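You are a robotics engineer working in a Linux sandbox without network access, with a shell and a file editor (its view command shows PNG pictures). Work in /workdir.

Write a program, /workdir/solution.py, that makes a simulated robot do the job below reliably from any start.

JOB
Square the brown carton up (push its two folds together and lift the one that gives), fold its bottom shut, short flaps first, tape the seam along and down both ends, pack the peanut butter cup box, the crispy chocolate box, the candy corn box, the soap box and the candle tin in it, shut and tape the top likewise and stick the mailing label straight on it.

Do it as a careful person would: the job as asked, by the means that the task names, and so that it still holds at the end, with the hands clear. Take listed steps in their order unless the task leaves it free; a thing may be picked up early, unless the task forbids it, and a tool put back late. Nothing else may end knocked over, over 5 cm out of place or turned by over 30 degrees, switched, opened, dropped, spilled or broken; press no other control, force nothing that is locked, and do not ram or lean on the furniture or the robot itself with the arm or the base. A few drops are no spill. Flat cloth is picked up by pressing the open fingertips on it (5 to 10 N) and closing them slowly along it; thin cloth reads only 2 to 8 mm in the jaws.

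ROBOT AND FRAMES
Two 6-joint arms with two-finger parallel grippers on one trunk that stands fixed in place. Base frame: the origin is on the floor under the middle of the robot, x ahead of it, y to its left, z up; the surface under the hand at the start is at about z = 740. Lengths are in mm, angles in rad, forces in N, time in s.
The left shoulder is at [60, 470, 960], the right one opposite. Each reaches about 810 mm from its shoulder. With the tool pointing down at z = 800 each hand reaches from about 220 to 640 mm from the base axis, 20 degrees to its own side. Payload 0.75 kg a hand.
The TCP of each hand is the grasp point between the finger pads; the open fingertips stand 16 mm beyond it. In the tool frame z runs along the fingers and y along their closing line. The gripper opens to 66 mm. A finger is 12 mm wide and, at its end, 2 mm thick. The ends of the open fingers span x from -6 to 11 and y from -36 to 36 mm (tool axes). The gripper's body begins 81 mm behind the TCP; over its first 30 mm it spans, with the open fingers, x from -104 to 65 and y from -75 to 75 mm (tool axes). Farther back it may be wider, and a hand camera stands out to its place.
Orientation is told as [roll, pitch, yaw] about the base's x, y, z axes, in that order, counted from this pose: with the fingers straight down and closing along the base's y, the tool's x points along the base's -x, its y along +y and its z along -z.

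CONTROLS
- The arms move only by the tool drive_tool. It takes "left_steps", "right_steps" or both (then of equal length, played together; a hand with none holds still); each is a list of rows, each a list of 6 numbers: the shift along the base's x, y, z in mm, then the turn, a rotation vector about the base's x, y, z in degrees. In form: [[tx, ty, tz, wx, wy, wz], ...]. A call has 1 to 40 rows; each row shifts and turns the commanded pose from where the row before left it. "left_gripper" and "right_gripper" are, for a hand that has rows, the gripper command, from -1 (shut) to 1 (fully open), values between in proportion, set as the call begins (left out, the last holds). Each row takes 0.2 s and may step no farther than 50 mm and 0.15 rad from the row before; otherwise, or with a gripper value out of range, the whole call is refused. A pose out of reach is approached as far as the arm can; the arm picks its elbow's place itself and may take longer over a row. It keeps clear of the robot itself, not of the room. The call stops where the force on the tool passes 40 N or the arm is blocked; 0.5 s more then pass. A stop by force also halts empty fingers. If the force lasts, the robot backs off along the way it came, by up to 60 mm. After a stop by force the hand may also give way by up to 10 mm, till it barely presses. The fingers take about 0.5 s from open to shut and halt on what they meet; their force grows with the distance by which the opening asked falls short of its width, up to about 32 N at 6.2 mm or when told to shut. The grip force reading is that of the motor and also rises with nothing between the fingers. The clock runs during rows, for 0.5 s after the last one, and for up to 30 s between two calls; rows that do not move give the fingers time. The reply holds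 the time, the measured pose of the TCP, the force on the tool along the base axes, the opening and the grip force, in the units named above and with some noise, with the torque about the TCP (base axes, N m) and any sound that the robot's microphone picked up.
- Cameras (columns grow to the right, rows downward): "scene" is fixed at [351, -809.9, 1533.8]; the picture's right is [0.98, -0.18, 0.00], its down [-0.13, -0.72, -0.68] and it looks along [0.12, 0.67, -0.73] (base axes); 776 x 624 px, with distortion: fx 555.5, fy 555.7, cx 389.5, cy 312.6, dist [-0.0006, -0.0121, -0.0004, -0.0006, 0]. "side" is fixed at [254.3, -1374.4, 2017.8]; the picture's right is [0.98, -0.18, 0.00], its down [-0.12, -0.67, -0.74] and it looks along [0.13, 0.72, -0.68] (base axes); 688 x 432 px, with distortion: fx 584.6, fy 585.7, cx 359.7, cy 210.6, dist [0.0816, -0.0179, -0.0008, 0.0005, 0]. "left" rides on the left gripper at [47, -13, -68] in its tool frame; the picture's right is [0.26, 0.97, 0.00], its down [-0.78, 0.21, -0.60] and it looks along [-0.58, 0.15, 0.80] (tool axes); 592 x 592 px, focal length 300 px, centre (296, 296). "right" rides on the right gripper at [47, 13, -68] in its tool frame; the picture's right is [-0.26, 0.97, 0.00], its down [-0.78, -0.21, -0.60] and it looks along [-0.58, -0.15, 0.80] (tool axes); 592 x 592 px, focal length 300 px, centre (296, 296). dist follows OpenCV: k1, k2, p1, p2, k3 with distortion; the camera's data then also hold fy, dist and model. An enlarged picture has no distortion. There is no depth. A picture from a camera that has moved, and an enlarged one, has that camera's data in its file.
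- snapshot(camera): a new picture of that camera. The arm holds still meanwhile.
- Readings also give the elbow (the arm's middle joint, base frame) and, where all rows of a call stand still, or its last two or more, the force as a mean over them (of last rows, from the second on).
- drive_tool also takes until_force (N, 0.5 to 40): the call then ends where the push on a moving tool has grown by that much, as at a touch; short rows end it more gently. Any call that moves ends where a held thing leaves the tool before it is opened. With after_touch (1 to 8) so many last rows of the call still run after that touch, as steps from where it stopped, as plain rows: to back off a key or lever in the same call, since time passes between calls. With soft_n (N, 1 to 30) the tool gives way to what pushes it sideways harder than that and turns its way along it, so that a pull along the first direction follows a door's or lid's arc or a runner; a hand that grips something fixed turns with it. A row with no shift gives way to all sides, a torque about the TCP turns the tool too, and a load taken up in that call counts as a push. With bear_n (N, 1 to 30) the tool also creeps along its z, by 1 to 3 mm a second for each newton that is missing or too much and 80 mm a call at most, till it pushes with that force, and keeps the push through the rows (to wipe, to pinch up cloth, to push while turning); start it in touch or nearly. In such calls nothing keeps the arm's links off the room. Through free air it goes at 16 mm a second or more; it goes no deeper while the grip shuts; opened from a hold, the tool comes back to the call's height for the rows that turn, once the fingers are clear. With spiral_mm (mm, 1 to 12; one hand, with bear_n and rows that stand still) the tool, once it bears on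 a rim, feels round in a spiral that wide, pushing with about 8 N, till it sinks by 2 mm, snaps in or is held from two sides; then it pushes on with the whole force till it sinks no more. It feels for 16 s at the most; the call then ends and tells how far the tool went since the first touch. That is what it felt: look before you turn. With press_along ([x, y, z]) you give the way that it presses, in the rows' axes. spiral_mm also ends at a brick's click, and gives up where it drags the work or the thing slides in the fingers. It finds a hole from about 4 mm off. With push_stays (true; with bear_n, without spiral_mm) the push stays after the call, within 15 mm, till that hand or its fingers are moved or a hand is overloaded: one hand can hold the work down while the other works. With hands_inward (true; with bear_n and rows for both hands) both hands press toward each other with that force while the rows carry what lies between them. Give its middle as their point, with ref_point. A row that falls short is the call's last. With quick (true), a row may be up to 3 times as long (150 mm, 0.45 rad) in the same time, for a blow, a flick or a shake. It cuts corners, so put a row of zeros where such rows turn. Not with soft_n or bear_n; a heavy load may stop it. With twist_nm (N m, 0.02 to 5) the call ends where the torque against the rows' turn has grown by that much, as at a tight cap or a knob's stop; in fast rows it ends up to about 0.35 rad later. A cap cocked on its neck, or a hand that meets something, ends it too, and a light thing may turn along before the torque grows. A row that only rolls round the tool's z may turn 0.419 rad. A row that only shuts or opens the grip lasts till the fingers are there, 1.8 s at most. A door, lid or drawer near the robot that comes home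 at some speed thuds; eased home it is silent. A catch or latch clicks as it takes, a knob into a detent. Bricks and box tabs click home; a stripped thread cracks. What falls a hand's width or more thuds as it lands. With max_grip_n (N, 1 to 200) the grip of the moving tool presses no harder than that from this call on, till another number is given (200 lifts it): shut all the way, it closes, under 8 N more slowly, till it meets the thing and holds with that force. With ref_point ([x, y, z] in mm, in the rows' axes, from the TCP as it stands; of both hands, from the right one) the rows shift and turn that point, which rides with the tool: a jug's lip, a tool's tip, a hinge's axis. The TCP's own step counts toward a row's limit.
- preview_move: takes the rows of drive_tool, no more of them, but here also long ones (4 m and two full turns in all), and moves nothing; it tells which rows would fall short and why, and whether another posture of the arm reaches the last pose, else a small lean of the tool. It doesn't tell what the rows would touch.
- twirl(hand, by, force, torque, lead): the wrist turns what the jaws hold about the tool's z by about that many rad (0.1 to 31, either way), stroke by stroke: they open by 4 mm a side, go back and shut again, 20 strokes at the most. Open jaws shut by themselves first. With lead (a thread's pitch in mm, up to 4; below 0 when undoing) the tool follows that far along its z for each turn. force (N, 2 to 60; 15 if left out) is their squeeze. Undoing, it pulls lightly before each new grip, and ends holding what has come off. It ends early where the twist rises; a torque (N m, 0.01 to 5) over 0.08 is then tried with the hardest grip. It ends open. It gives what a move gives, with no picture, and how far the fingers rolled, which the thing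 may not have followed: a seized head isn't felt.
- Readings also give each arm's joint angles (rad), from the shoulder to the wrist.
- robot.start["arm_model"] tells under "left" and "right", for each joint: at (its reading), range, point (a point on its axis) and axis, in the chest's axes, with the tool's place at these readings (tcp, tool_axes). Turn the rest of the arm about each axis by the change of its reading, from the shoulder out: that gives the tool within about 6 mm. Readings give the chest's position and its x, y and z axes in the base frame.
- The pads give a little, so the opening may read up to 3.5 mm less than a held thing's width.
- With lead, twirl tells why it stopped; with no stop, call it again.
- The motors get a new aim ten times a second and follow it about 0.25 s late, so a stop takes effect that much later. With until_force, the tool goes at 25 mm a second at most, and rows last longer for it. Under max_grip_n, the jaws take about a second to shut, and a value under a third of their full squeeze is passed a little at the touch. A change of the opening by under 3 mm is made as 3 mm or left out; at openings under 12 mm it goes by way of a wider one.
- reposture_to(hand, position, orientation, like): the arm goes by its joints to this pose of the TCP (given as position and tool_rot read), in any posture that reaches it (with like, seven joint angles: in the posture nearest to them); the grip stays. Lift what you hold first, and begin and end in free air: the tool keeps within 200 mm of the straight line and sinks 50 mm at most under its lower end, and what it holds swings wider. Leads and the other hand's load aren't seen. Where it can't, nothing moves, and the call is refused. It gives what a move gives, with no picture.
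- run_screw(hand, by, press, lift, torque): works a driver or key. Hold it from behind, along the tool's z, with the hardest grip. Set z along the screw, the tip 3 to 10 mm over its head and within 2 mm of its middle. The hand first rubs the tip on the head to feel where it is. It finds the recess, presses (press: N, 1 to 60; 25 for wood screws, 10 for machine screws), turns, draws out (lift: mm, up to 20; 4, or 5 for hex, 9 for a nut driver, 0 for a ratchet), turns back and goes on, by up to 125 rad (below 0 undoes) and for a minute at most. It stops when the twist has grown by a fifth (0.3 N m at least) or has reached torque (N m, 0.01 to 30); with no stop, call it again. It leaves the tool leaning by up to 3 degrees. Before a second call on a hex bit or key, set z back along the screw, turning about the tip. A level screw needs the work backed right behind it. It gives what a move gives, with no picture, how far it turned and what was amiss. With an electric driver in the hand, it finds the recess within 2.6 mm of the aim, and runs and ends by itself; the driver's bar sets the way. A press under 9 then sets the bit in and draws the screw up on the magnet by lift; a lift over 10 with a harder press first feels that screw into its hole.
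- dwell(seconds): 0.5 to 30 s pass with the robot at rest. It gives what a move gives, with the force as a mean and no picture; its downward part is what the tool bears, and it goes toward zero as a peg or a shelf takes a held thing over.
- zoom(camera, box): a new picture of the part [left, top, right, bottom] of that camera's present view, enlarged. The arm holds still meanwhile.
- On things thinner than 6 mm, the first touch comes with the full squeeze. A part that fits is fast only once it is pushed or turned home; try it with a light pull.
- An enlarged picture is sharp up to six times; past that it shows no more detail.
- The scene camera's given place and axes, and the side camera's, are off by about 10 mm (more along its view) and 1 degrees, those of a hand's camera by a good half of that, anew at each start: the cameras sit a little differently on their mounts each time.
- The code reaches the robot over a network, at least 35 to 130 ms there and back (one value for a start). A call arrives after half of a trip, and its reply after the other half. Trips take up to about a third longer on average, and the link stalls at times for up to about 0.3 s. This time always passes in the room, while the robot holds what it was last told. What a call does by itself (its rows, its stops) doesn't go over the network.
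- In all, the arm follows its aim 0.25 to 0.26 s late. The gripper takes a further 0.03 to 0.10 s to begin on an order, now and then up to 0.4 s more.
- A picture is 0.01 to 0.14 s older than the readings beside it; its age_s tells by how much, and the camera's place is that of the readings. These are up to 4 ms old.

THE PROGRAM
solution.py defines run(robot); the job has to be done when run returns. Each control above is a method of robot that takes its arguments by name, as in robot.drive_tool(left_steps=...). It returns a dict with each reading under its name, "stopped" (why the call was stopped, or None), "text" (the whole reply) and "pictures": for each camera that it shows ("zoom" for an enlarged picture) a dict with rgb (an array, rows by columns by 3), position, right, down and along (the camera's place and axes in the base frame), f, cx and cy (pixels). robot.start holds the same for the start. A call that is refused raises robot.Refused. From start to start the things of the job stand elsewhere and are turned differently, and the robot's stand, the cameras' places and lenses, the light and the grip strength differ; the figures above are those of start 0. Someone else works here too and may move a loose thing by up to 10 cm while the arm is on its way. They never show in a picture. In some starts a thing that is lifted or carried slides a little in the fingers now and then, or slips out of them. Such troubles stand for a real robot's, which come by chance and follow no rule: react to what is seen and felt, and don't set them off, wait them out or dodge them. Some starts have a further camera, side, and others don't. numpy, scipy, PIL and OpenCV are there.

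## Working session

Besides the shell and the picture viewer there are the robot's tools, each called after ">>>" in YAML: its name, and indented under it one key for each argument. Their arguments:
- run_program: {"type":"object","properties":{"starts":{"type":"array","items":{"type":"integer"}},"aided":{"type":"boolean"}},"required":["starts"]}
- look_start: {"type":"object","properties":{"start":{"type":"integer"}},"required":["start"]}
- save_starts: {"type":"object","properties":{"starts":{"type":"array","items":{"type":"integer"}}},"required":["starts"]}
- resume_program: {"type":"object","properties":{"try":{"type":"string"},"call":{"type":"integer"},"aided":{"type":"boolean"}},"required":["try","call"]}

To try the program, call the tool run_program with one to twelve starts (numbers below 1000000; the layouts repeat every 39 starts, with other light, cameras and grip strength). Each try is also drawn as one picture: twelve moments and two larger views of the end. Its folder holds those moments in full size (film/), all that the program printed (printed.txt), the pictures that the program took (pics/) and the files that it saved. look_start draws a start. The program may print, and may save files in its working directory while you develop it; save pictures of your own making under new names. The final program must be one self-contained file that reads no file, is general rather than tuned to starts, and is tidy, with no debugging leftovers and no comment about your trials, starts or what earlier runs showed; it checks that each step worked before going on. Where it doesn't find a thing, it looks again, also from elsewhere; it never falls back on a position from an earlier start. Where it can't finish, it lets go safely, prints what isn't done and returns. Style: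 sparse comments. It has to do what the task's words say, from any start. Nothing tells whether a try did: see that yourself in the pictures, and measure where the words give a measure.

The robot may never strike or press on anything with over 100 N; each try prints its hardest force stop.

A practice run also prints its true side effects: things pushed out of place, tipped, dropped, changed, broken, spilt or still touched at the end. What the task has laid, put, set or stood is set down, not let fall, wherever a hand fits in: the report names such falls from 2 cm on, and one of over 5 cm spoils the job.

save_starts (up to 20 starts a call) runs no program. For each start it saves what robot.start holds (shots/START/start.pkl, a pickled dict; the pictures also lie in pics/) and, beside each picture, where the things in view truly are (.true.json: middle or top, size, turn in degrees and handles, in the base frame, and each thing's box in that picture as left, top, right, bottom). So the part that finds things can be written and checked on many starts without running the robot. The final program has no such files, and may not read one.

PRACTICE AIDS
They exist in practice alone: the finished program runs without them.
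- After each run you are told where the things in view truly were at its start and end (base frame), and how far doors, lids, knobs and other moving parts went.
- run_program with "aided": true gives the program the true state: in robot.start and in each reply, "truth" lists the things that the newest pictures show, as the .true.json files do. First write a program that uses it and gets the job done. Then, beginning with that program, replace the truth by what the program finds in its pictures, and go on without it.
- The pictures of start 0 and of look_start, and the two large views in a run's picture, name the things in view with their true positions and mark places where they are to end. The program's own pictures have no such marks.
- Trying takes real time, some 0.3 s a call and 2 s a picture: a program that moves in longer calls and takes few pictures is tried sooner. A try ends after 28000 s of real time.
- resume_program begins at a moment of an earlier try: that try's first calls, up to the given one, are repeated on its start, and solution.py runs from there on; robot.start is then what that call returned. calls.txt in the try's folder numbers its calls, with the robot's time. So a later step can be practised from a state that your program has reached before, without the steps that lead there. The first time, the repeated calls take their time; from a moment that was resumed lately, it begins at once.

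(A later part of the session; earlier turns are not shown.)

View /workdir/v/a.png

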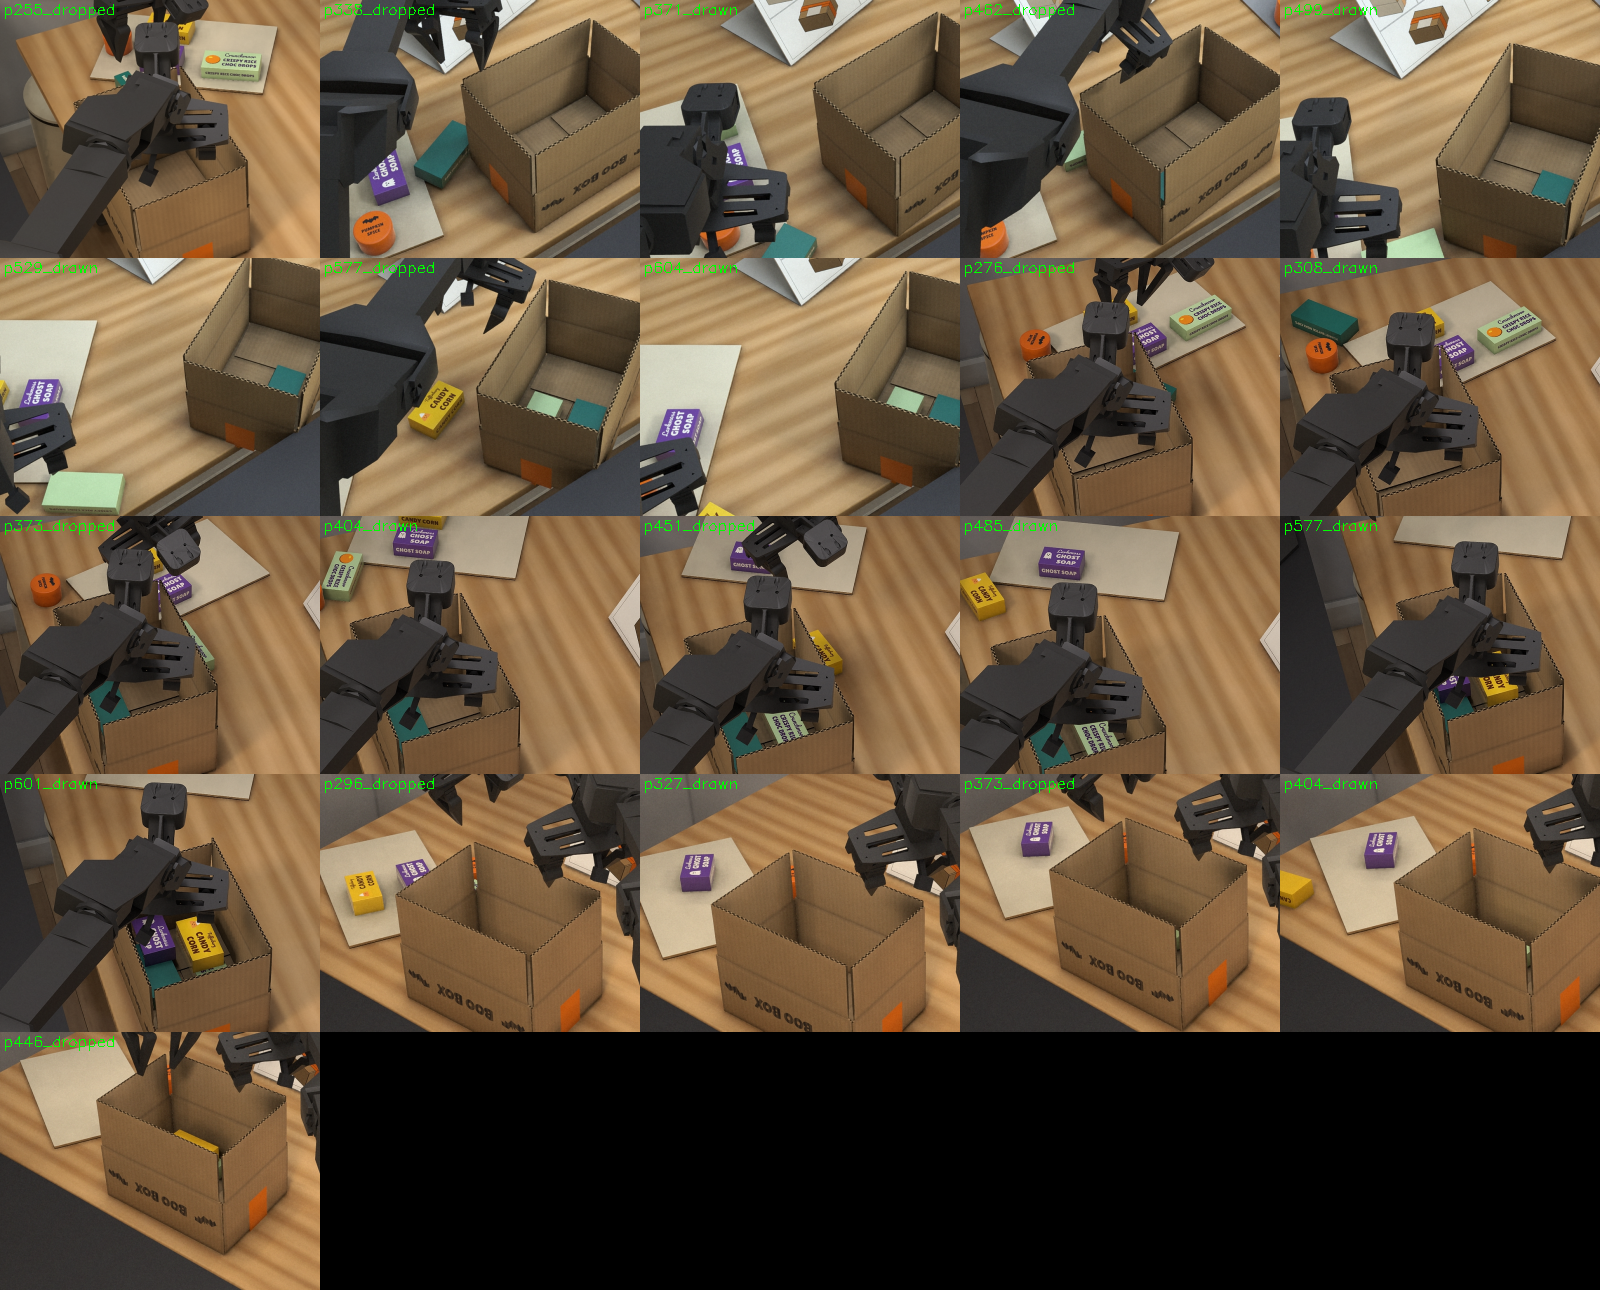

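```bash
cd /workdir && cp v/final_v7.py solution.py && wc -l solution.py src/*.py && diff -r src src_bak_1030 | head -300
```

```text
  2020 solution.py
   203 src/a_geometry.py
   180 src/b_rig.py
    68 src/c1_things.py
   173 src/c2_vision.py
   208 src/c3_models.py
   251 src/d_paths.py
   114 src/e2_finding.py
   162 src/e_plan.py
   711 src/f_job.py
  4090 total
diff -r src/b_rig.py src_bak_1030/b_rig.py
17c17
<         self.opening, self.force = reply[self.hand + '_opening'], reply[self.hand + '_force']
---
>         self.opening = reply[self.hand + '_opening']
166,173d165
< 
<     def ease(self, hand, most):
<         """Raises the hand by the millimetre while it bears harder than that on what is under it."""
<         arm = self.arms[hand]
<         for _ in range(4):
<             if arm.force[2] > most:
<                 arm.trim = arm.trim + Z
<                 self.drive({hand: [arm.goal]})
diff -r src/d_paths.py src_bak_1030/d_paths.py
228,232d227
< def drawing(box, place, z, force=0):
<     """The fingertips on top of a treat, the wrist leaning away from the carton's left end."""
<     return placed(place.at(z=z), leaning(box.yaw + 90, 38), -force * Z)
< 
< 
diff -r src/e2_finding.py src_bak_1030/e2_finding.py
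99,104d98
< def area_inside(view, box, colour):
<     """How many square millimetres of that colour show in the open carton."""
<     grid = np.array([list(itertools.product(steps(-80, 80, 5), steps(-115, 115, 5), [TABLE + 50]))])
<     return 25 * (view.colour_at(view.project(box.world(grid)), colour) > 0.5).sum()
< 
< 
diff -r src/e_plan.py src_bak_1030/e_plan.py
36c36
<         return [(carton.place, np.add(FOOTPRINT, 68))]
---
>         return [(carton.place, np.add(FOOTPRINT, 45))]
diff -r src/f_job.py src_bak_1030/f_job.py
170d169
<         self.ease('left', 9)
481,495d479
<     def draw_clear(self, treat):
<         """Draws a treat away that has come to lie too near the standing carton for the hand to come down on it."""
<         box, place = self.box, self.bench.treats[treat]
<         if self.carton.shape != 'upright' or box.gap(FOOTPRINT, place.at()) > 116:
<             return
<         spot = self.bench.spot_for_treat(treat, treat.lean, room_needed(self.carton) + self.bench.boards)
<         top = self.bench.level(place) + treat.height
<         self.rise(['left'])
<         self.approach({'left': drawing(box, place, top + 18)}, left_gripper=0)
<         self.move({'left': [drawing(box, place, top, 4), drawing(box, spot, top, 4)]}, speed=7)
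<         self.move({'left': drawing(box, spot, top + 25)}, speed=10)
<         self.bench.treats[treat] = Place(*spot.c[:2], place.yaw)
<         self.rise(['left'])
<         self.seek_treat(treat)
< 
500d483
<             self.draw_clear(treat)
538,539c521
<     def fetch(self, treat):
<         """A treat that lies far off is first brought nearer, so that it can be gripped from above."""
---
>     def pack(self, treat):
544c526
<                 return
---
>                 return self.stow(treat)
546,561d527
<         raise Trouble(f'the {treat.name} cannot be gripped from above')
< 
<     def lies_inside(self, treat):
<         """Looks into the carton for a treat that has left the hand over it."""
<         if self.box.gap(FOOTPRINT, self.bench.treats[treat].at()) > 40:
<             return False
<         self.swing({'left': stowing(treat, self.box, 42, 942)})
<         return area_inside(*self.look(['left']), self.box, treat.colour) > 750
< 
<     def pack(self, treat):
<         if not self.lies_inside(treat):
<             self.fetch(treat)
<             self.stow(treat)
<         del self.bench.treats[treat]
<         self.finished.add(treat)
<         self.inspect()
565d530
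<         bed = box.moved(treat.n, treat.t, 90)
575c540
<         self.held, self.bench.treats[treat] = None, bed
---
>         self.held = None
580a546
>         bed = box.moved(treat.n, treat.t, 90)
581a548,550
>         del self.bench.treats[treat]
>         self.finished.add(treat)
>         self.inspect()
```

```bash
cd /workdir && cat src/f_job.py
```

```text
# ---------------------------------------------------------------- the job

class Job(Rig):
    def __init__(self, robot):
        super().__init__(robot)
        self.carton = self.expected = Carton(None, 'flat', 2, flap_angles(0, 0))
        self.bench = self.spot = self.gun_home = self.grasp = self.snug = self.held = self.fingers = self.wood = None
        self.attempt, self.lean, self.kinds, self.finished = 0, 0, (), set()

    # ------------------------------------------------------------ looking and moving about

    @property
    def box(self):
        return self.carton.place

    @property
    def rim(self):
        return RIM[self.carton.shape]

    def snapshot(self, hand):
        return View(self.arms[hand], self.call('snapshot', camera=hand)['pictures'][hand])

    def still_views(self, hands=HANDS):
        """A picture is older than its readings, so the arms first come to rest."""
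        self.wait(0.5)
        return [self.snapshot(h) for h in hands]

    def look(self, hands=HANDS):
        return [view.prepare(self.fingers[view.hand], self.wood[view.hand]) for view in self.still_views(hands)]

    def clear_height(self):
        return max(850, *(HEIGHT[carton.shape] + (-5 if min(carton.angles.values()) > 40 else 25)
                          for carton in (self.carton, self.expected)))

    def approach(self, poses, **options):
        self.swing({h: raised(h, pose, self.clear_height()) for h, pose in poses.items()}, **options)
        self.move(poses, speed=22)
        self.settle(poses)

    def rise(self, hands=HANDS):
        for h in hands:
            self.arms[h].trim = ZERO
        self.move({h: raised(h, self.arms[h].goal, self.clear_height()) for h in hands})

    def withdraw(self, hand):
        free = Pose(self.arms[hand].goal.p + 12 * Z, self.arms[hand].goal.R)
        self.move({hand: [free, free.back(50)]}, speed=15)
        self.swing({hand: raised(hand, station(hand, 0), self.clear_height())})

    def expect(self, **changes):
        self.expected = self.carton._replace(**changes)

    def expect_flaps(self, kind, left, right):
        self.expect(angles={**self.carton.angles, (kind, 'left'): left, (kind, 'right'): right})
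        self.kinds = (kind,)

    def inspect(self):
        """Both hands go to where they see the carton, and it is found anew."""
        self.rise()
        views, top = [], max(HEIGHT[self.carton.shape], HEIGHT[self.expected.shape])
        for turn in (0, 22, -18):
            self.swing(by_hand(lambda h: lookout(h, self.expected.place, top, turn)), left_gripper=1, right_gripper=1)
            for h, arm in self.arms.items():
                if arm.adrift or arm.skew > 1.8:
                    self.reposture(h, arm.goal)
            views += self.look()
            carton = carton_in(views, self.expected, self.carton, self.kinds)
            if carton:
                self.carton, self.expected, self.kinds = carton, carton, ()
                return views
        raise Trouble('the carton is not to be seen')

    def seek(self, hand, name, model, place, turn, heading):
        """Looks for a thing that may have been moved, from up to three sides."""
        views, target = [], place.world(model.top)
        for side in (0, 35, -35):
            pose = watching(hand, target, heading + side, 110, target[2] + max(240, model.length))
            self.swing({hand: raised(hand, pose, 850)}, **{hand + '_gripper': 1})
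            views += self.look([hand])
            with contextlib.suppress(Trouble):
                return found(views, model, place, 130, turn, name, 0.5)
        return found(views, model, place, 260, turn, name)

    def survey(self):
        """Calibrates the arms by their own pictures, and finds all things."""
        views = []
        for h in HANDS:
            self.reposture(h, station(h, 0))
        for index in range(len(STATIONS)):
            self.swing(by_hand(lambda h: station(h, index, self.attempt)), left_gripper=1, right_gripper=1)
            views += self.still_views()
        own = by_hand(lambda h: [view for view in views if view.hand == h])
        self.fingers = by_hand(lambda h: fingers_in(own[h]))
        true = calibrated(views, self.fingers, by_hand(Calibration))
        self.wood = by_hand(lambda h: wood_in(own[h], self.fingers[h]))
        things = things_in([view.prepare(self.fingers[view.hand], self.wood[view.hand]) for view in views])
        for h, calibration in calibrated(views, self.fingers, true, things.values()).items():
            self.arms[h].recalibrate(calibration)
        places = {name: search(views, model, place, 8, 2, 1) for name, (model, place) in things.items()}
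        self.bench = Bench(table_edge_in(views, places['carton']),
                           [(places['tool board'], TOOL_BOARD), (places['treat board'], TREAT_BOARD)],
                           places['tape gun'], places['label'], {treat: places[treat.name] for treat in TREATS})
        self.carton = self.expected = self.carton._replace(place=places['carton'])
        self.gun_home, self.spot = self.bench.gun, self.bench.spot_for_bottom()
        self.inspect()

    # ------------------------------------------------------------ squaring and turning

    def slide_flat(self, spot):
        flat = self.box
        self.approach(by_hand(lambda h: on_flat(h, flat, 14)))
        self.expect(place=spot)
        self.move(by_hand(lambda h: on_flat(h, flat, 0, 6)), speed=6)
        self.move(both(lambda h, s: on_flat(h, flat.toward(spot, s), 0, 6), (0.5, 1)), speed=6, turn=1.5)
        self.move(by_hand(lambda h: on_flat(h, spot, 20)), speed=10)
        self.inspect()

    def square_up(self):
        """Pushes the folds together, lifts the right one, and shears the walls past square so that they stay."""
        lying = self.carton.shape == 'flat'
        for _ in range(2 * lying):
            spot = self.bench.spot_for_flat(self.box, self.spot)
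            if not spot.near(self.box, 5, 2):
                self.slide_flat(spot)
        first = self.carton.slant
        flat = self.box.moved(0, 85 * cos(first) - 85 + NUDGE)
        end = self.bench.dragged(flat, self.spot) if first < 60 else flat
        heights = {'left': 0, 'right': (0.5, 2, -1, 3.5, -2.5)[self.attempt % 5] if lying else -4}

        def pose(h, angle, gap=0, above=0, force=1):
            place = flat.toward(end, np.interp(angle, [max(first, 31), max(first, 76) + 1], [0, 1]))
            return (backing if h == 'left' else raising)(place, angle, gap, above + heights[h], force)
        for treat in self.bench.grazed([pose('left', angle) for angle in steps(first, 90, 2)]):
            self.seek_treat(treat)
            self.pick(treat)
            self.put_down()
            self.rise()
        self.push_folds(pose, first, lying)
        if lying:
            self.lift_fold(pose, first)
            left = self.arms['left']
            heights['left'], left.trim = -left.error[2], left.trim * (1, 1, 0)
        self.expect(place=end.moved(0, 70), shape='tube', slant=92)
        if first < 31:
            self.move(both(pose, steps(max(first, 22), 31, 3)))
            self.settle(['left'], 1.2, Z)
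        self.move(both(pose, steps(max(first, 31), 90, 3)))
        self.move({'left': [pose('left', 90, *way, 0) for way in ((25, 10), (90, 90), (150, 190))]})
        self.move({'right': [pose('right', angle) for angle in steps(90, 137, 4)]})
        self.wait(8)
        self.move({'right': [pose('right', angle, force=angle / 50 - 1.8) for angle in steps(135, 105, 6)]
                   + [pose('right', 100, 10, 50, 0)]})
        self.inspect()

    def closing(self):
        """How much nearer to each other than asked the hands are, along the carton."""
        return (self.arms['left'].error - self.arms['right'].error) @ self.box.t

    def push_folds(self, pose, first, lying):
        """The left fingers would jam if they slid along the table, so the right hand brings the carton to them."""
        gaps = by_hand(lambda h: 6 - NUDGE * SIDE[h])
        self.approach(by_hand(lambda h: pose(h, first, gaps[h] + 3, 14, 0)), left_gripper=-1, right_gripper=1)
        self.move(by_hand(lambda h: pose(h, first, gaps[h], 0, 0)), speed=4)
        if lying:
            self.settle(['left'], 1.2, Z)
            self.settle(['right'], 1.2)
        self.move(by_hand(lambda h: pose(h, first, force=0.3)), speed=3)
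        self.ease('left', 9)
        if abs(self.closing()) > 13:
            self.move(by_hand(lambda h: pose(h, first, 15, 8, 0)), speed=6)
            raise Trouble('a finger has slipped over its fold')
        self.move(by_hand(lambda h: pose(h, first)))

    def lift_fold(self, pose, first):
        before = self.closing()
        self.move(both(pose, steps(first, 22, 2)))
        if not -4.5 < self.closing() - before < 12:
            self.move(both(lambda h, angle: pose(h, angle, force=0.3), steps(22, first, 3)))
            self.move(by_hand(lambda h: pose(h, first, 15, 8, 0)), speed=6)
            raise Trouble('the fold does not give')

    def bear(self, loads):
        for arm in self.arms.values():
            arm.loads = loads

    def tip_up(self):
        """Takes the lying carton by its near short flaps and stands it on its far end."""
        box, spot, tube = self.box, self.spot, self.carton.shape == 'tube'
        depth = HALF_DEPTH + (FLAP if tube else SKIN)
        style = pinch_style(spot, depth)
        self.approach(by_hand(lambda h: pinching(h, box, depth, style, out=62)))
        self.move(both(lambda h, out: pinching(h, box, depth, style, out=out), (16, 0)), speed=12, turn=4)
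        self.grip(HANDS, 0, 4, max_grip_n=200)
        self.expect(place=spot, shape='bottom up' if tube else 'upright')
        self.bear([(-Z, TIP)])
        self.move(both(lambda h, angle: pinching(h, box.toward(spot, angle / 90), depth, style, angle, 18),
                       steps(0, 90, 6)), speed=14, turn=4)
        self.bear([])
        self.move(by_hand(lambda h: pinching(h, spot, depth, style, 90, -1)), speed=4)
        self.grip(HANDS, 66, 3)
        top = HEIGHT[self.expected.shape]
        self.move(by_hand(lambda h: raised(h, pinching(h, spot, depth, style, 90, out=25), top - 15)))
        self.inspect()

    def twist(self, spot, distance, turn):
        """Turns the standing carton on the table, by two of its corners, till it is that near the spot."""
        for _ in range(3):
            box, rim = self.box, self.rim
            if box.near(spot, distance, turn):
                return
            self.approach(by_hand(lambda h: caging(h, box, rim, 22, 10)))
            self.expect(place=spot)
            beyond = spot.moved(turn=np.clip(spot.yaw - box.yaw, -3, 3))
            self.move(by_hand(lambda h: caging(h, box, rim)), speed=8)
            self.move(both(lambda h, share: caging(h, box.toward(beyond, share), rim), steps(0, 1, 0.1)[1:]),
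                      speed=10, turn=3)
            self.move(by_hand(lambda h: caging(h, beyond, rim, 25, 10)), speed=12)
            self.inspect()

    def tip_over(self):
        """Clamps the carton between the hands and lays it on a long side; again if it has slid."""
        self.twist(self.bench.spot_for_bottom(), 25, 12)
        self.spot = self.bench.spot_for_packing()
        spot = self.bench.spot_for_lying(self.spot)
        self.carry_to_lie(spot, 0)
        if self.carton.shape == 'on its side' and not self.box.near(spot, 40, 12):
            self.carry_to_lie(spot, 90)

    def carry_to_lie(self, spot, first):
        box, force = self.box, 9

        def carrying(h, share):
            return clamping(h, box.toward(spot, share), first + (90 - first) * share, 18, force=force)
        self.approach(by_hand(lambda h: clamping(h, box, first, out=25)), left_gripper=0.33, right_gripper=0.33)
        self.move(by_hand(lambda h: [clamping(h, box, first, out=3), clamping(h, box, first, force=force)]), speed=6)
        self.expect(place=spot, shape='on its side', slant=92, angles=flap_angles(0, 0))
        self.bear([(-Z, TIP)])
        self.move(both(carrying, steps(0, 1, 0.07)), speed=10, turn=4)
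        self.bear([])
        self.move(by_hand(lambda h: clamping(h, spot, 90, force=force)), speed=4)
        self.move(both(lambda h, out: clamping(h, spot, 90, out / 3, out), (3, 30)), speed=8)
        self.inspect()

    # ------------------------------------------------------------ folding

    def fold_short_flaps(self):
        """A flap stays down only when it has been bent well past level for a while; over the treats it cannot be."""
        self.twist(self.spot, 40, 20)
        box, rim = self.box, self.rim
        first = by_hand(lambda h: min(self.carton.angles['short', h], 85))
        depths = {'left': 100 if self.carton.shape == 'upright' else 150, 'right': 150}

        def pose(h, share, out=0):
            return on_short_flap(h, box, rim, first[h] + (depths[h] - first[h]) * share, out)
        self.approach(by_hand(lambda h: pose(h, 0, 22)))
        self.expect_flaps('short', *(0.61 * depths[h] for h in HANDS))
        self.move(both(pose, steps(0, 1, 0.05)), speed=10)
        self.wait(10)
        self.move(both(lambda h, share: on_short_flap(h, box, rim, depths[h] * share, 6), steps(1, 0.55, 0.1)))
        self.inspect()

    def fold_long_flaps(self):
        box, rim = self.box, self.rim
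        first = by_hand(lambda h: min(self.carton.angles['long', h], 60))

        def pose(h, share, out=0):
            return on_long_flap(h, box, rim, first[h] + (90 - first[h]) * share, out)
        self.approach(by_hand(lambda h: pose(h, 0, 28)), left_gripper=-1, right_gripper=-1)
        self.expect_flaps('long', 53, 53)
        self.move(both(pose, steps(0, 1, 0.08)), speed=10)
        self.hold_long_flaps(0)

    def fold_long_flaps_over_contents(self):
        """The short flap over the treats springs back, so it is held till the near long flap lies over it."""
        box, rim, t = self.box, self.rim, 74

        def long(h, angle, **how):
            return on_long_flap(h, box, rim, angle, t=t, **how)

        def balance(angle):
            return flap_force(angle) * cos(angle)
        short, first = self.carton.angles['short', 'left'], by_hand(lambda h: min(self.carton.angles['long', h], 60))
        self.expect_flaps('long', 53, 53)
        self.expected.angles['short', 'left'] = 90
        angles = steps(first['right'], 90, 5)
        if first['right'] < 42:
            self.approach({'left': bracing(box, rim, short, 22), 'right': long('right', first['right'], out=28)},
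                          left_gripper=1, right_gripper=-1)
            down = [bracing(box, rim, angle) for angle in steps(short, 97, 8)]
            self.move({'left': down + [bracing(box, rim, 97, gap=1)]}, speed=8)
            self.move({'left': [bracing(box, rim, 97, gap=1, side=balance(angle)) for angle in angles],
                       'right': [long('right', angle) for angle in angles]}, speed=8)
            free = bracing(box, rim, 88, 4)
< truncated lines 296-398 >
...sign(130 - points[-1][0]))
        self.correct('right', [self.box.n, *steer], 0.5)

    def lay(self, track, inward, force, steer=()):
        """The tape rips off the roll every 20 mm; where that is not heard, the gun goes on a little, harder."""
        ahead = vec(*cross(X, inward)[1:], 0)
        for *point, rips in track:
            for nudge in range(3):
                self.roll([point + 2 * nudge * ahead], (force + 1.3 * nudge) * inward, steer)
                if self.heard.count('rip') >= rips:
                    break

    def face_wall(self, point, side):
        t, z, lean = point[:3]
        self.move({'right': self.grasp.rolling(self.box, t + 11 * side, z, lean)}, speed=10, turn=3)
        self.settle(['right'], 3)

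    def run_tape(self):
        box, rim, right = self.box, self.rim, self.arms['right']
        top = rim + SKIN
        first_end, seam, second_end = tape_track(top)
        self.swing({'right': self.grasp.rolling(box, -175, max(top - 30, 875), 0),
                    'left': watching('left', box.at(0, -130, top), box.yaw + 75, 290, top + 190)}, 4, 40)
        views = self.look()
        self.grasp, self.snug = grasp_in(views, views[1].tool), right.opening
        self.hold_gun(0)
        self.approach({'left': straddling(box, rim, 56)})
        self.move({'left': straddling(box, rim, 0, 10)}, speed=7)
        self.expect_flaps('long', 90, 90)

        t, z, lean = first_end[0][:3]
        self.face_wall(first_end[0], -1)
        self.roll([(t - 3, z, lean)], steer=[Z])
        self.heard = ''
        self.lay(first_end, Y, 5, [Z])
        z = seam[0][1]
        self.hold_gun(0)
        self.roll([(-139, top - 6, -1), (-139, z + 12, 5)])
        self.roll([(-108, z + 10, 4)], steer=[box.t])
        right.trim, self.heard = right.trim * (1, 1, 0), ''
        self.lay(seam[:3], -Z, 9)
        if 'rip' not in self.heard:
            raise Trouble('no tape comes off the roll')
        self.withdraw('left')
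        self.lay(seam[3:], -Z, 11)
        self.roll([(116, z + 8, 36), (148, z + 8, 36)])

        t, z, lean = second_end[0][:3]
        self.face_wall(second_end[0], 1)
        self.approach({'left': steadying(box, rim, 14)})
        self.move({'left': steadying(box, rim, 0, 10)}, speed=6)
        self.roll([(t + 3, z, lean)], steer=[Z])
        self.heard = ''
        self.lay(second_end[:1], -Y, 5, [Z])
        self.roll([(t + 9, z, lean), (t + 7, *second_end[1][1:3])])
        self.lay(second_end[1:], -Y, 5, [Z])
        self.heard = ''
        for lean in (36, 32, 28):
            if 'snap' not in self.heard:
                self.roll([(t, top - 43, lean)], -5 * Y, [Z])

    def tape(self):
        self.twist(self.bench.spot_for_taping(self.box, self.rim), 12, 3)
        self.take_gun()
        self.run_tape()
        self.return_gun()
        views, top = self.inspect(), self.rim + SKIN
        self.swing(by_hand(lambda h: facing_end(h, self.box, top)))
        bare = bare_spots(views + self.look(), self.box, top)
        if bare > (self.attempt > 1):
            raise Trouble('the tape does not cover the seam and both ends')
        if bare:
            print('One spot along the seam or its ends still shows no tape.')
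        self.carton.angles.update(flap_angles(92, 90))
        self.finished.add(self.carton.shape)

    # ------------------------------------------------------------ packing

    def seek_treat(self, treat):
        place = self.bench.treats[treat]
        model, heading = treat_model(treat, self.bench.level(place)), bearing(SHOULDER['left'] - place.at())
        self.bench.treats[treat] = self.seek('left', treat.name, model, place, treat_turn(treat), heading)

    def draw_clear(self, treat):
        """Draws a treat away that has come to lie too near the standing carton for the hand to come down on it."""
        box, place = self.box, self.bench.treats[treat]
        if self.carton.shape != 'upright' or box.gap(FOOTPRINT, place.at()) > 116:
            return
        spot = self.bench.spot_for_treat(treat, treat.lean, room_needed(self.carton) + self.bench.boards)
        top = self.bench.level(place) + treat.height
        self.rise(['left'])
        self.approach({'left': drawing(box, place, top + 18)}, left_gripper=0)
        self.move({'left': [drawing(box, place, top, 4), drawing(box, spot, top, 4)]}, speed=7)
        self.move({'left': drawing(box, spot, top + 25)}, speed=10)
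        self.bench.treats[treat] = Place(*spot.c[:2], place.yaw)
        self.rise(['left'])
        self.seek_treat(treat)

    def pick(self, treat):
        """Comes down on the treat, looking once more from just above it."""
        left, treats = self.arms['left'], self.bench.treats
        for _ in range(4):
            self.draw_clear(treat)
            place, level = treats[treat], self.bench.level(treats[treat])
            pose, self.lean = picking(treat, place, level)
            if norm((left.goal.p - pose.p)[:2]) > 20:
                self.move({'left': raised('left', left.goal, 860)})
                self.swing({'left': raised('left', pose, 860)})
            self.move({'left': pose + 42 * Z})
            self.settle(['left'])
            views = self.look(['left'])
            treats[treat] = found(views, treat_model(treat, level), place, 130, treat_turn(treat), treat.name)
            if norm(treats[treat].c - place.c) < 3 and abs(wrap(treats[treat].yaw - place.yaw, 180)) < 5:
                break
        self.move({'left': pose}, speed=8)
        if left.error[2] < -7:
            raise Trouble(f'a finger has landed on the {treat.name}')
        self.grip(['left'], 0, 3, max_grip_n=18)
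        self.held = treat
        self.check_held()
        self.move({'left': pose + 55 * Z}, speed=12)
        self.check_held()

    def check_held(self):
        if not -5 < self.arms['left'].opening - self.held.width < 3:
            raise Trouble(f'the {self.held.name} is not in the hand')

    def put_down(self):
        """Sets the treat that is held down on a free spot near the left shoulder."""
        treat, lean = self.held, self.lean
        spot = self.bench.spot_for_treat(treat, lean, room_needed(self.carton))
        R = self.arms['left'].goal.R @ leaning(0, lean).T if lean == treat.lean else spot.R
        pose = holding(treat, spot.at(z=self.bench.level(spot)), rot(Z, spot.yaw + 180 * (R[:, 0] @ spot.n < 0)), lean)
        self.move({'left': [raised('left', pose + 55 * Z, self.arms['left'].tip[2]), pose + 12 * Z]}, speed=18)
        self.settle(['left'])
        self.move({'left': pose + -Z}, speed=4)
        self.held, self.bench.treats[treat] = None, spot
        self.grip(['left'], 66, 3)
        self.move({'left': pose + 70 * Z})

    def fetch(self, treat):
        """A treat that lies far off is first brought nearer, so that it can be gripped from above."""
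        self.seek_treat(treat)
        for _ in range(3):
            self.pick(treat)
            if self.lean == treat.lean:
                return
            self.put_down()
        raise Trouble(f'the {treat.name} cannot be gripped from above')

    def lies_inside(self, treat):
        """Looks into the carton for a treat that has left the hand over it."""
        if self.box.gap(FOOTPRINT, self.bench.treats[treat].at()) > 40:
            return False
        self.swing({'left': stowing(treat, self.box, 42, 942)})
        return area_inside(*self.look(['left']), self.box, treat.colour) > 750

    def pack(self, treat):
        if not self.lies_inside(treat):
            self.fetch(treat)
            self.stow(treat)
        del self.bench.treats[treat]
        self.finished.add(treat)
        self.inspect()

    def stow(self, treat):
        box, floor, entry = self.box, TABLE + 7.5 + treat.base, 42 + treat.offset
        bed = box.moved(treat.n, treat.t, 90)
        self.move({'left': raised('left', self.arms['left'].goal, 975)})
        self.swing({'left': stowing(treat, box, entry, 942)})
        self.settle(['left'])
        self.check_held()
        self.move({'left': stowing(treat, box, entry if treat.offset else treat.t, floor + 40)}, speed=20)
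        self.move({'left': stowing(treat, box, treat.t - 8, floor + 8)}, speed=10)
        self.settle(['left'])
        self.move({'left': stowing(treat, box, treat.t, floor - 1)}, speed=4)
        self.check_held()
        self.held, self.bench.treats[treat] = None, bed
        self.grip(['left'], treat.width + 9, 3)
        self.move({'left': stowing(treat, box, treat.t, floor + 25)}, speed=8)
        self.move({'left': stowing(treat, box, entry if treat.offset else treat.t, floor + 60)}, left_gripper=1)
        views = self.look(['left'])
        self.move({'left': stowing(treat, box, entry, 938)})
        found(views, treat_model(treat, floor), bed, 30, treat_turn(treat) / 3, treat.name, 0.25)

    # ------------------------------------------------------------ labelling

    @property
    def label_spot(self):
        return self.box.moved(-40, 0, 90)

    def lay_label(self):
        top, spot, label = self.rim + SKIN, self.label_spot, self.bench.label
        label = self.bench.label = self.seek('right', 'label', label_model(), label, 40, label.yaw + 180)
        self.approach({'right': holding_label(label, LABEL_Z, 35)}, right_gripper=0.55)
        self.move({'right': holding_label(label, LABEL_Z, 0, -2)}, speed=8)
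        self.settle(['right'], 1.5)
        self.grip(['right'], 0, 4, max_grip_n=200)
        peeling = [holding_label(label, LABEL_Z, *way) for way in ((-5, 20), (-14, 55), (-14, 115))]
        self.move({'right': peeling}, speed=10)
        self.swing({'right': holding_label(spot, top, -24, 95), 'left': patting(spot, top, 90, 110)}, arch=50)
        self.move({'right': holding_label(spot, top, -24, 66)})
        self.settle(['right'], 1.5)
        views = self.look()
        hold = hold_in(views, views[1].tool)

        def laying(*ways):
            return {'right': [holding_label(spot, top, *way, hold) for way in ways]}
        self.move(laying((-24, 66)))
        self.settle(['right'], 1.5)
        self.move(laying((-24, 55), (-12, 35), (-4, 18), (0, 2)), speed=5)
        self.finished.add('label laid')
        self.move({'left': patting(spot, top, 38, 15)}, left_gripper=0.3)
        self.pat(spot, 38)
        self.pat(spot, 0)
        self.grip(['right'], 16)
        self.move(laying((30, 0), (60, 10)), speed=6)
        self.move(laying((110, 90)))
        self.pat(spot, -38)

    def find_stuck_label(self):
        return found(self.inspect(), stuck_label_model(self.rim + SKIN), self.label_spot, 40, 30, 'label on the carton')

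    def press_label(self):
        stuck = self.find_stuck_label()
        self.swing({'left': patting(stuck, self.rim + SKIN, 38, 50)}, left_gripper=0.3)
        for along in (38, 0, -38):
            self.pat(stuck, along)
        crooked = abs(wrap(self.find_stuck_label().yaw - self.box.yaw, 90))
        print(f'The label is {crooked:.1f} degrees off straight.')
        self.finished.add('label')

    def pat(self, spot, along):
        top = self.rim + SKIN
        self.move({'left': [raised('left', self.arms['left'].goal, top + 20), patting(spot, top, along, 20)]}, speed=12)
        self.move({'left': patting(spot, top, along, 0, 6)}, speed=7)

    # ------------------------------------------------------------ the steps

    def let_go(self):
        """Puts down what the hands hold, and takes them clear of the carton."""
        left, right = self.arms.values()
        if self.grasp and right.opening > 17:
            self.return_gun()
        if self.held and abs(left.opening - self.held.width) < 5:
            self.rise(['left'])
            self.put_down()
        if self.grasp:
            self.bench.gun = Place(*right.tip[:2], self.gun_home.yaw).moved(100)
        if self.held:
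            self.bench.treats[self.held] = Place(*left.tip[:2], 0)
        self.grasp = self.held = None
        for arm in self.arms.values():
            arm.loads, arm.point, arm.trim = [], TIP, ZERO
        self.move(by_hand(lambda h: self.arms[h].goal.back(0)))
        for h, arm in self.arms.items():
            self.grip([h], arm.opening + 10, 3)
        self.move(by_hand(lambda h: self.arms[h].goal.back(25) + 10 * Z), speed=8)
        self.grip(HANDS, 66, 3)
        self.rise()

    def goals(self):
        """What is to be done, in its order; whether it is done; and the action that does it."""
        stage, angles = SHAPES.index(self.carton.shape), self.carton.angles

        def folded(shape, kind, left, right):
            bent = angles[kind, 'left'] > left and angles[kind, 'right'] > right
            return stage > SHAPES.index(shape) or self.carton.shape == shape and bent
        return [('find the things', self.bench is not None, self.survey),
                ('square the carton up', self.carton.slant > 80, self.square_up),
                ('stand it bottom up', stage >= 2, self.tip_up),
                ("fold the bottom's short flaps", folded('bottom up', 'short', 87, 87), self.fold_short_flaps),
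                ("fold the bottom's long flaps", folded('bottom up', 'long', 42, 42), self.fold_long_flaps),
                ('tape the bottom', 'bottom up' in self.finished, self.tape),
                ('lay the carton on its side', stage >= 3, self.tip_over),
                ('stand it upright', stage == 4, self.tip_up),
                *[(f'pack the {t.name}', t in self.finished, functools.partial(self.pack, t)) for t in TREATS],
                ("fold the top's short flaps", folded('upright', 'short', 40, 87), self.fold_short_flaps),
                ("fold the top's long flaps", folded('upright', 'long', 42, 42), self.fold_long_flaps_over_contents),
                ('tape the top', 'upright' in self.finished, self.tape),
                ('lay the label on it', 'label laid' in self.finished, self.lay_label),
                ('press the label down', 'label' in self.finished, self.press_label)]

    def recover(self):
        for _ in range(6):
            with contextlib.suppress(Trouble):
                self.let_go()
                if self.bench:
                    self.inspect()
                return True
        return False

    def work_on(self, name, action):
        """Tells whether the work can go on afterwards."""
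        try:
            action()
        except Trouble as trouble:
            print(f'Trying to {name}: {trouble}')
            return self.recover()
        return True

    def work(self):
        tries = collections.Counter()
        while left := [(name, action) for name, done, action in self.goals() if not done]:
            name, action = left[0]
            self.attempt = tries[name]
            tries[name] += 1
            if self.attempt == 7 or not self.work_on(name, action):
                return [name for name, _ in left]


def run(robot):
    undone = Job(robot).work()
    print('Not done: ' + ', '.join(undone) + '.' if undone else 'The job is done.')
```

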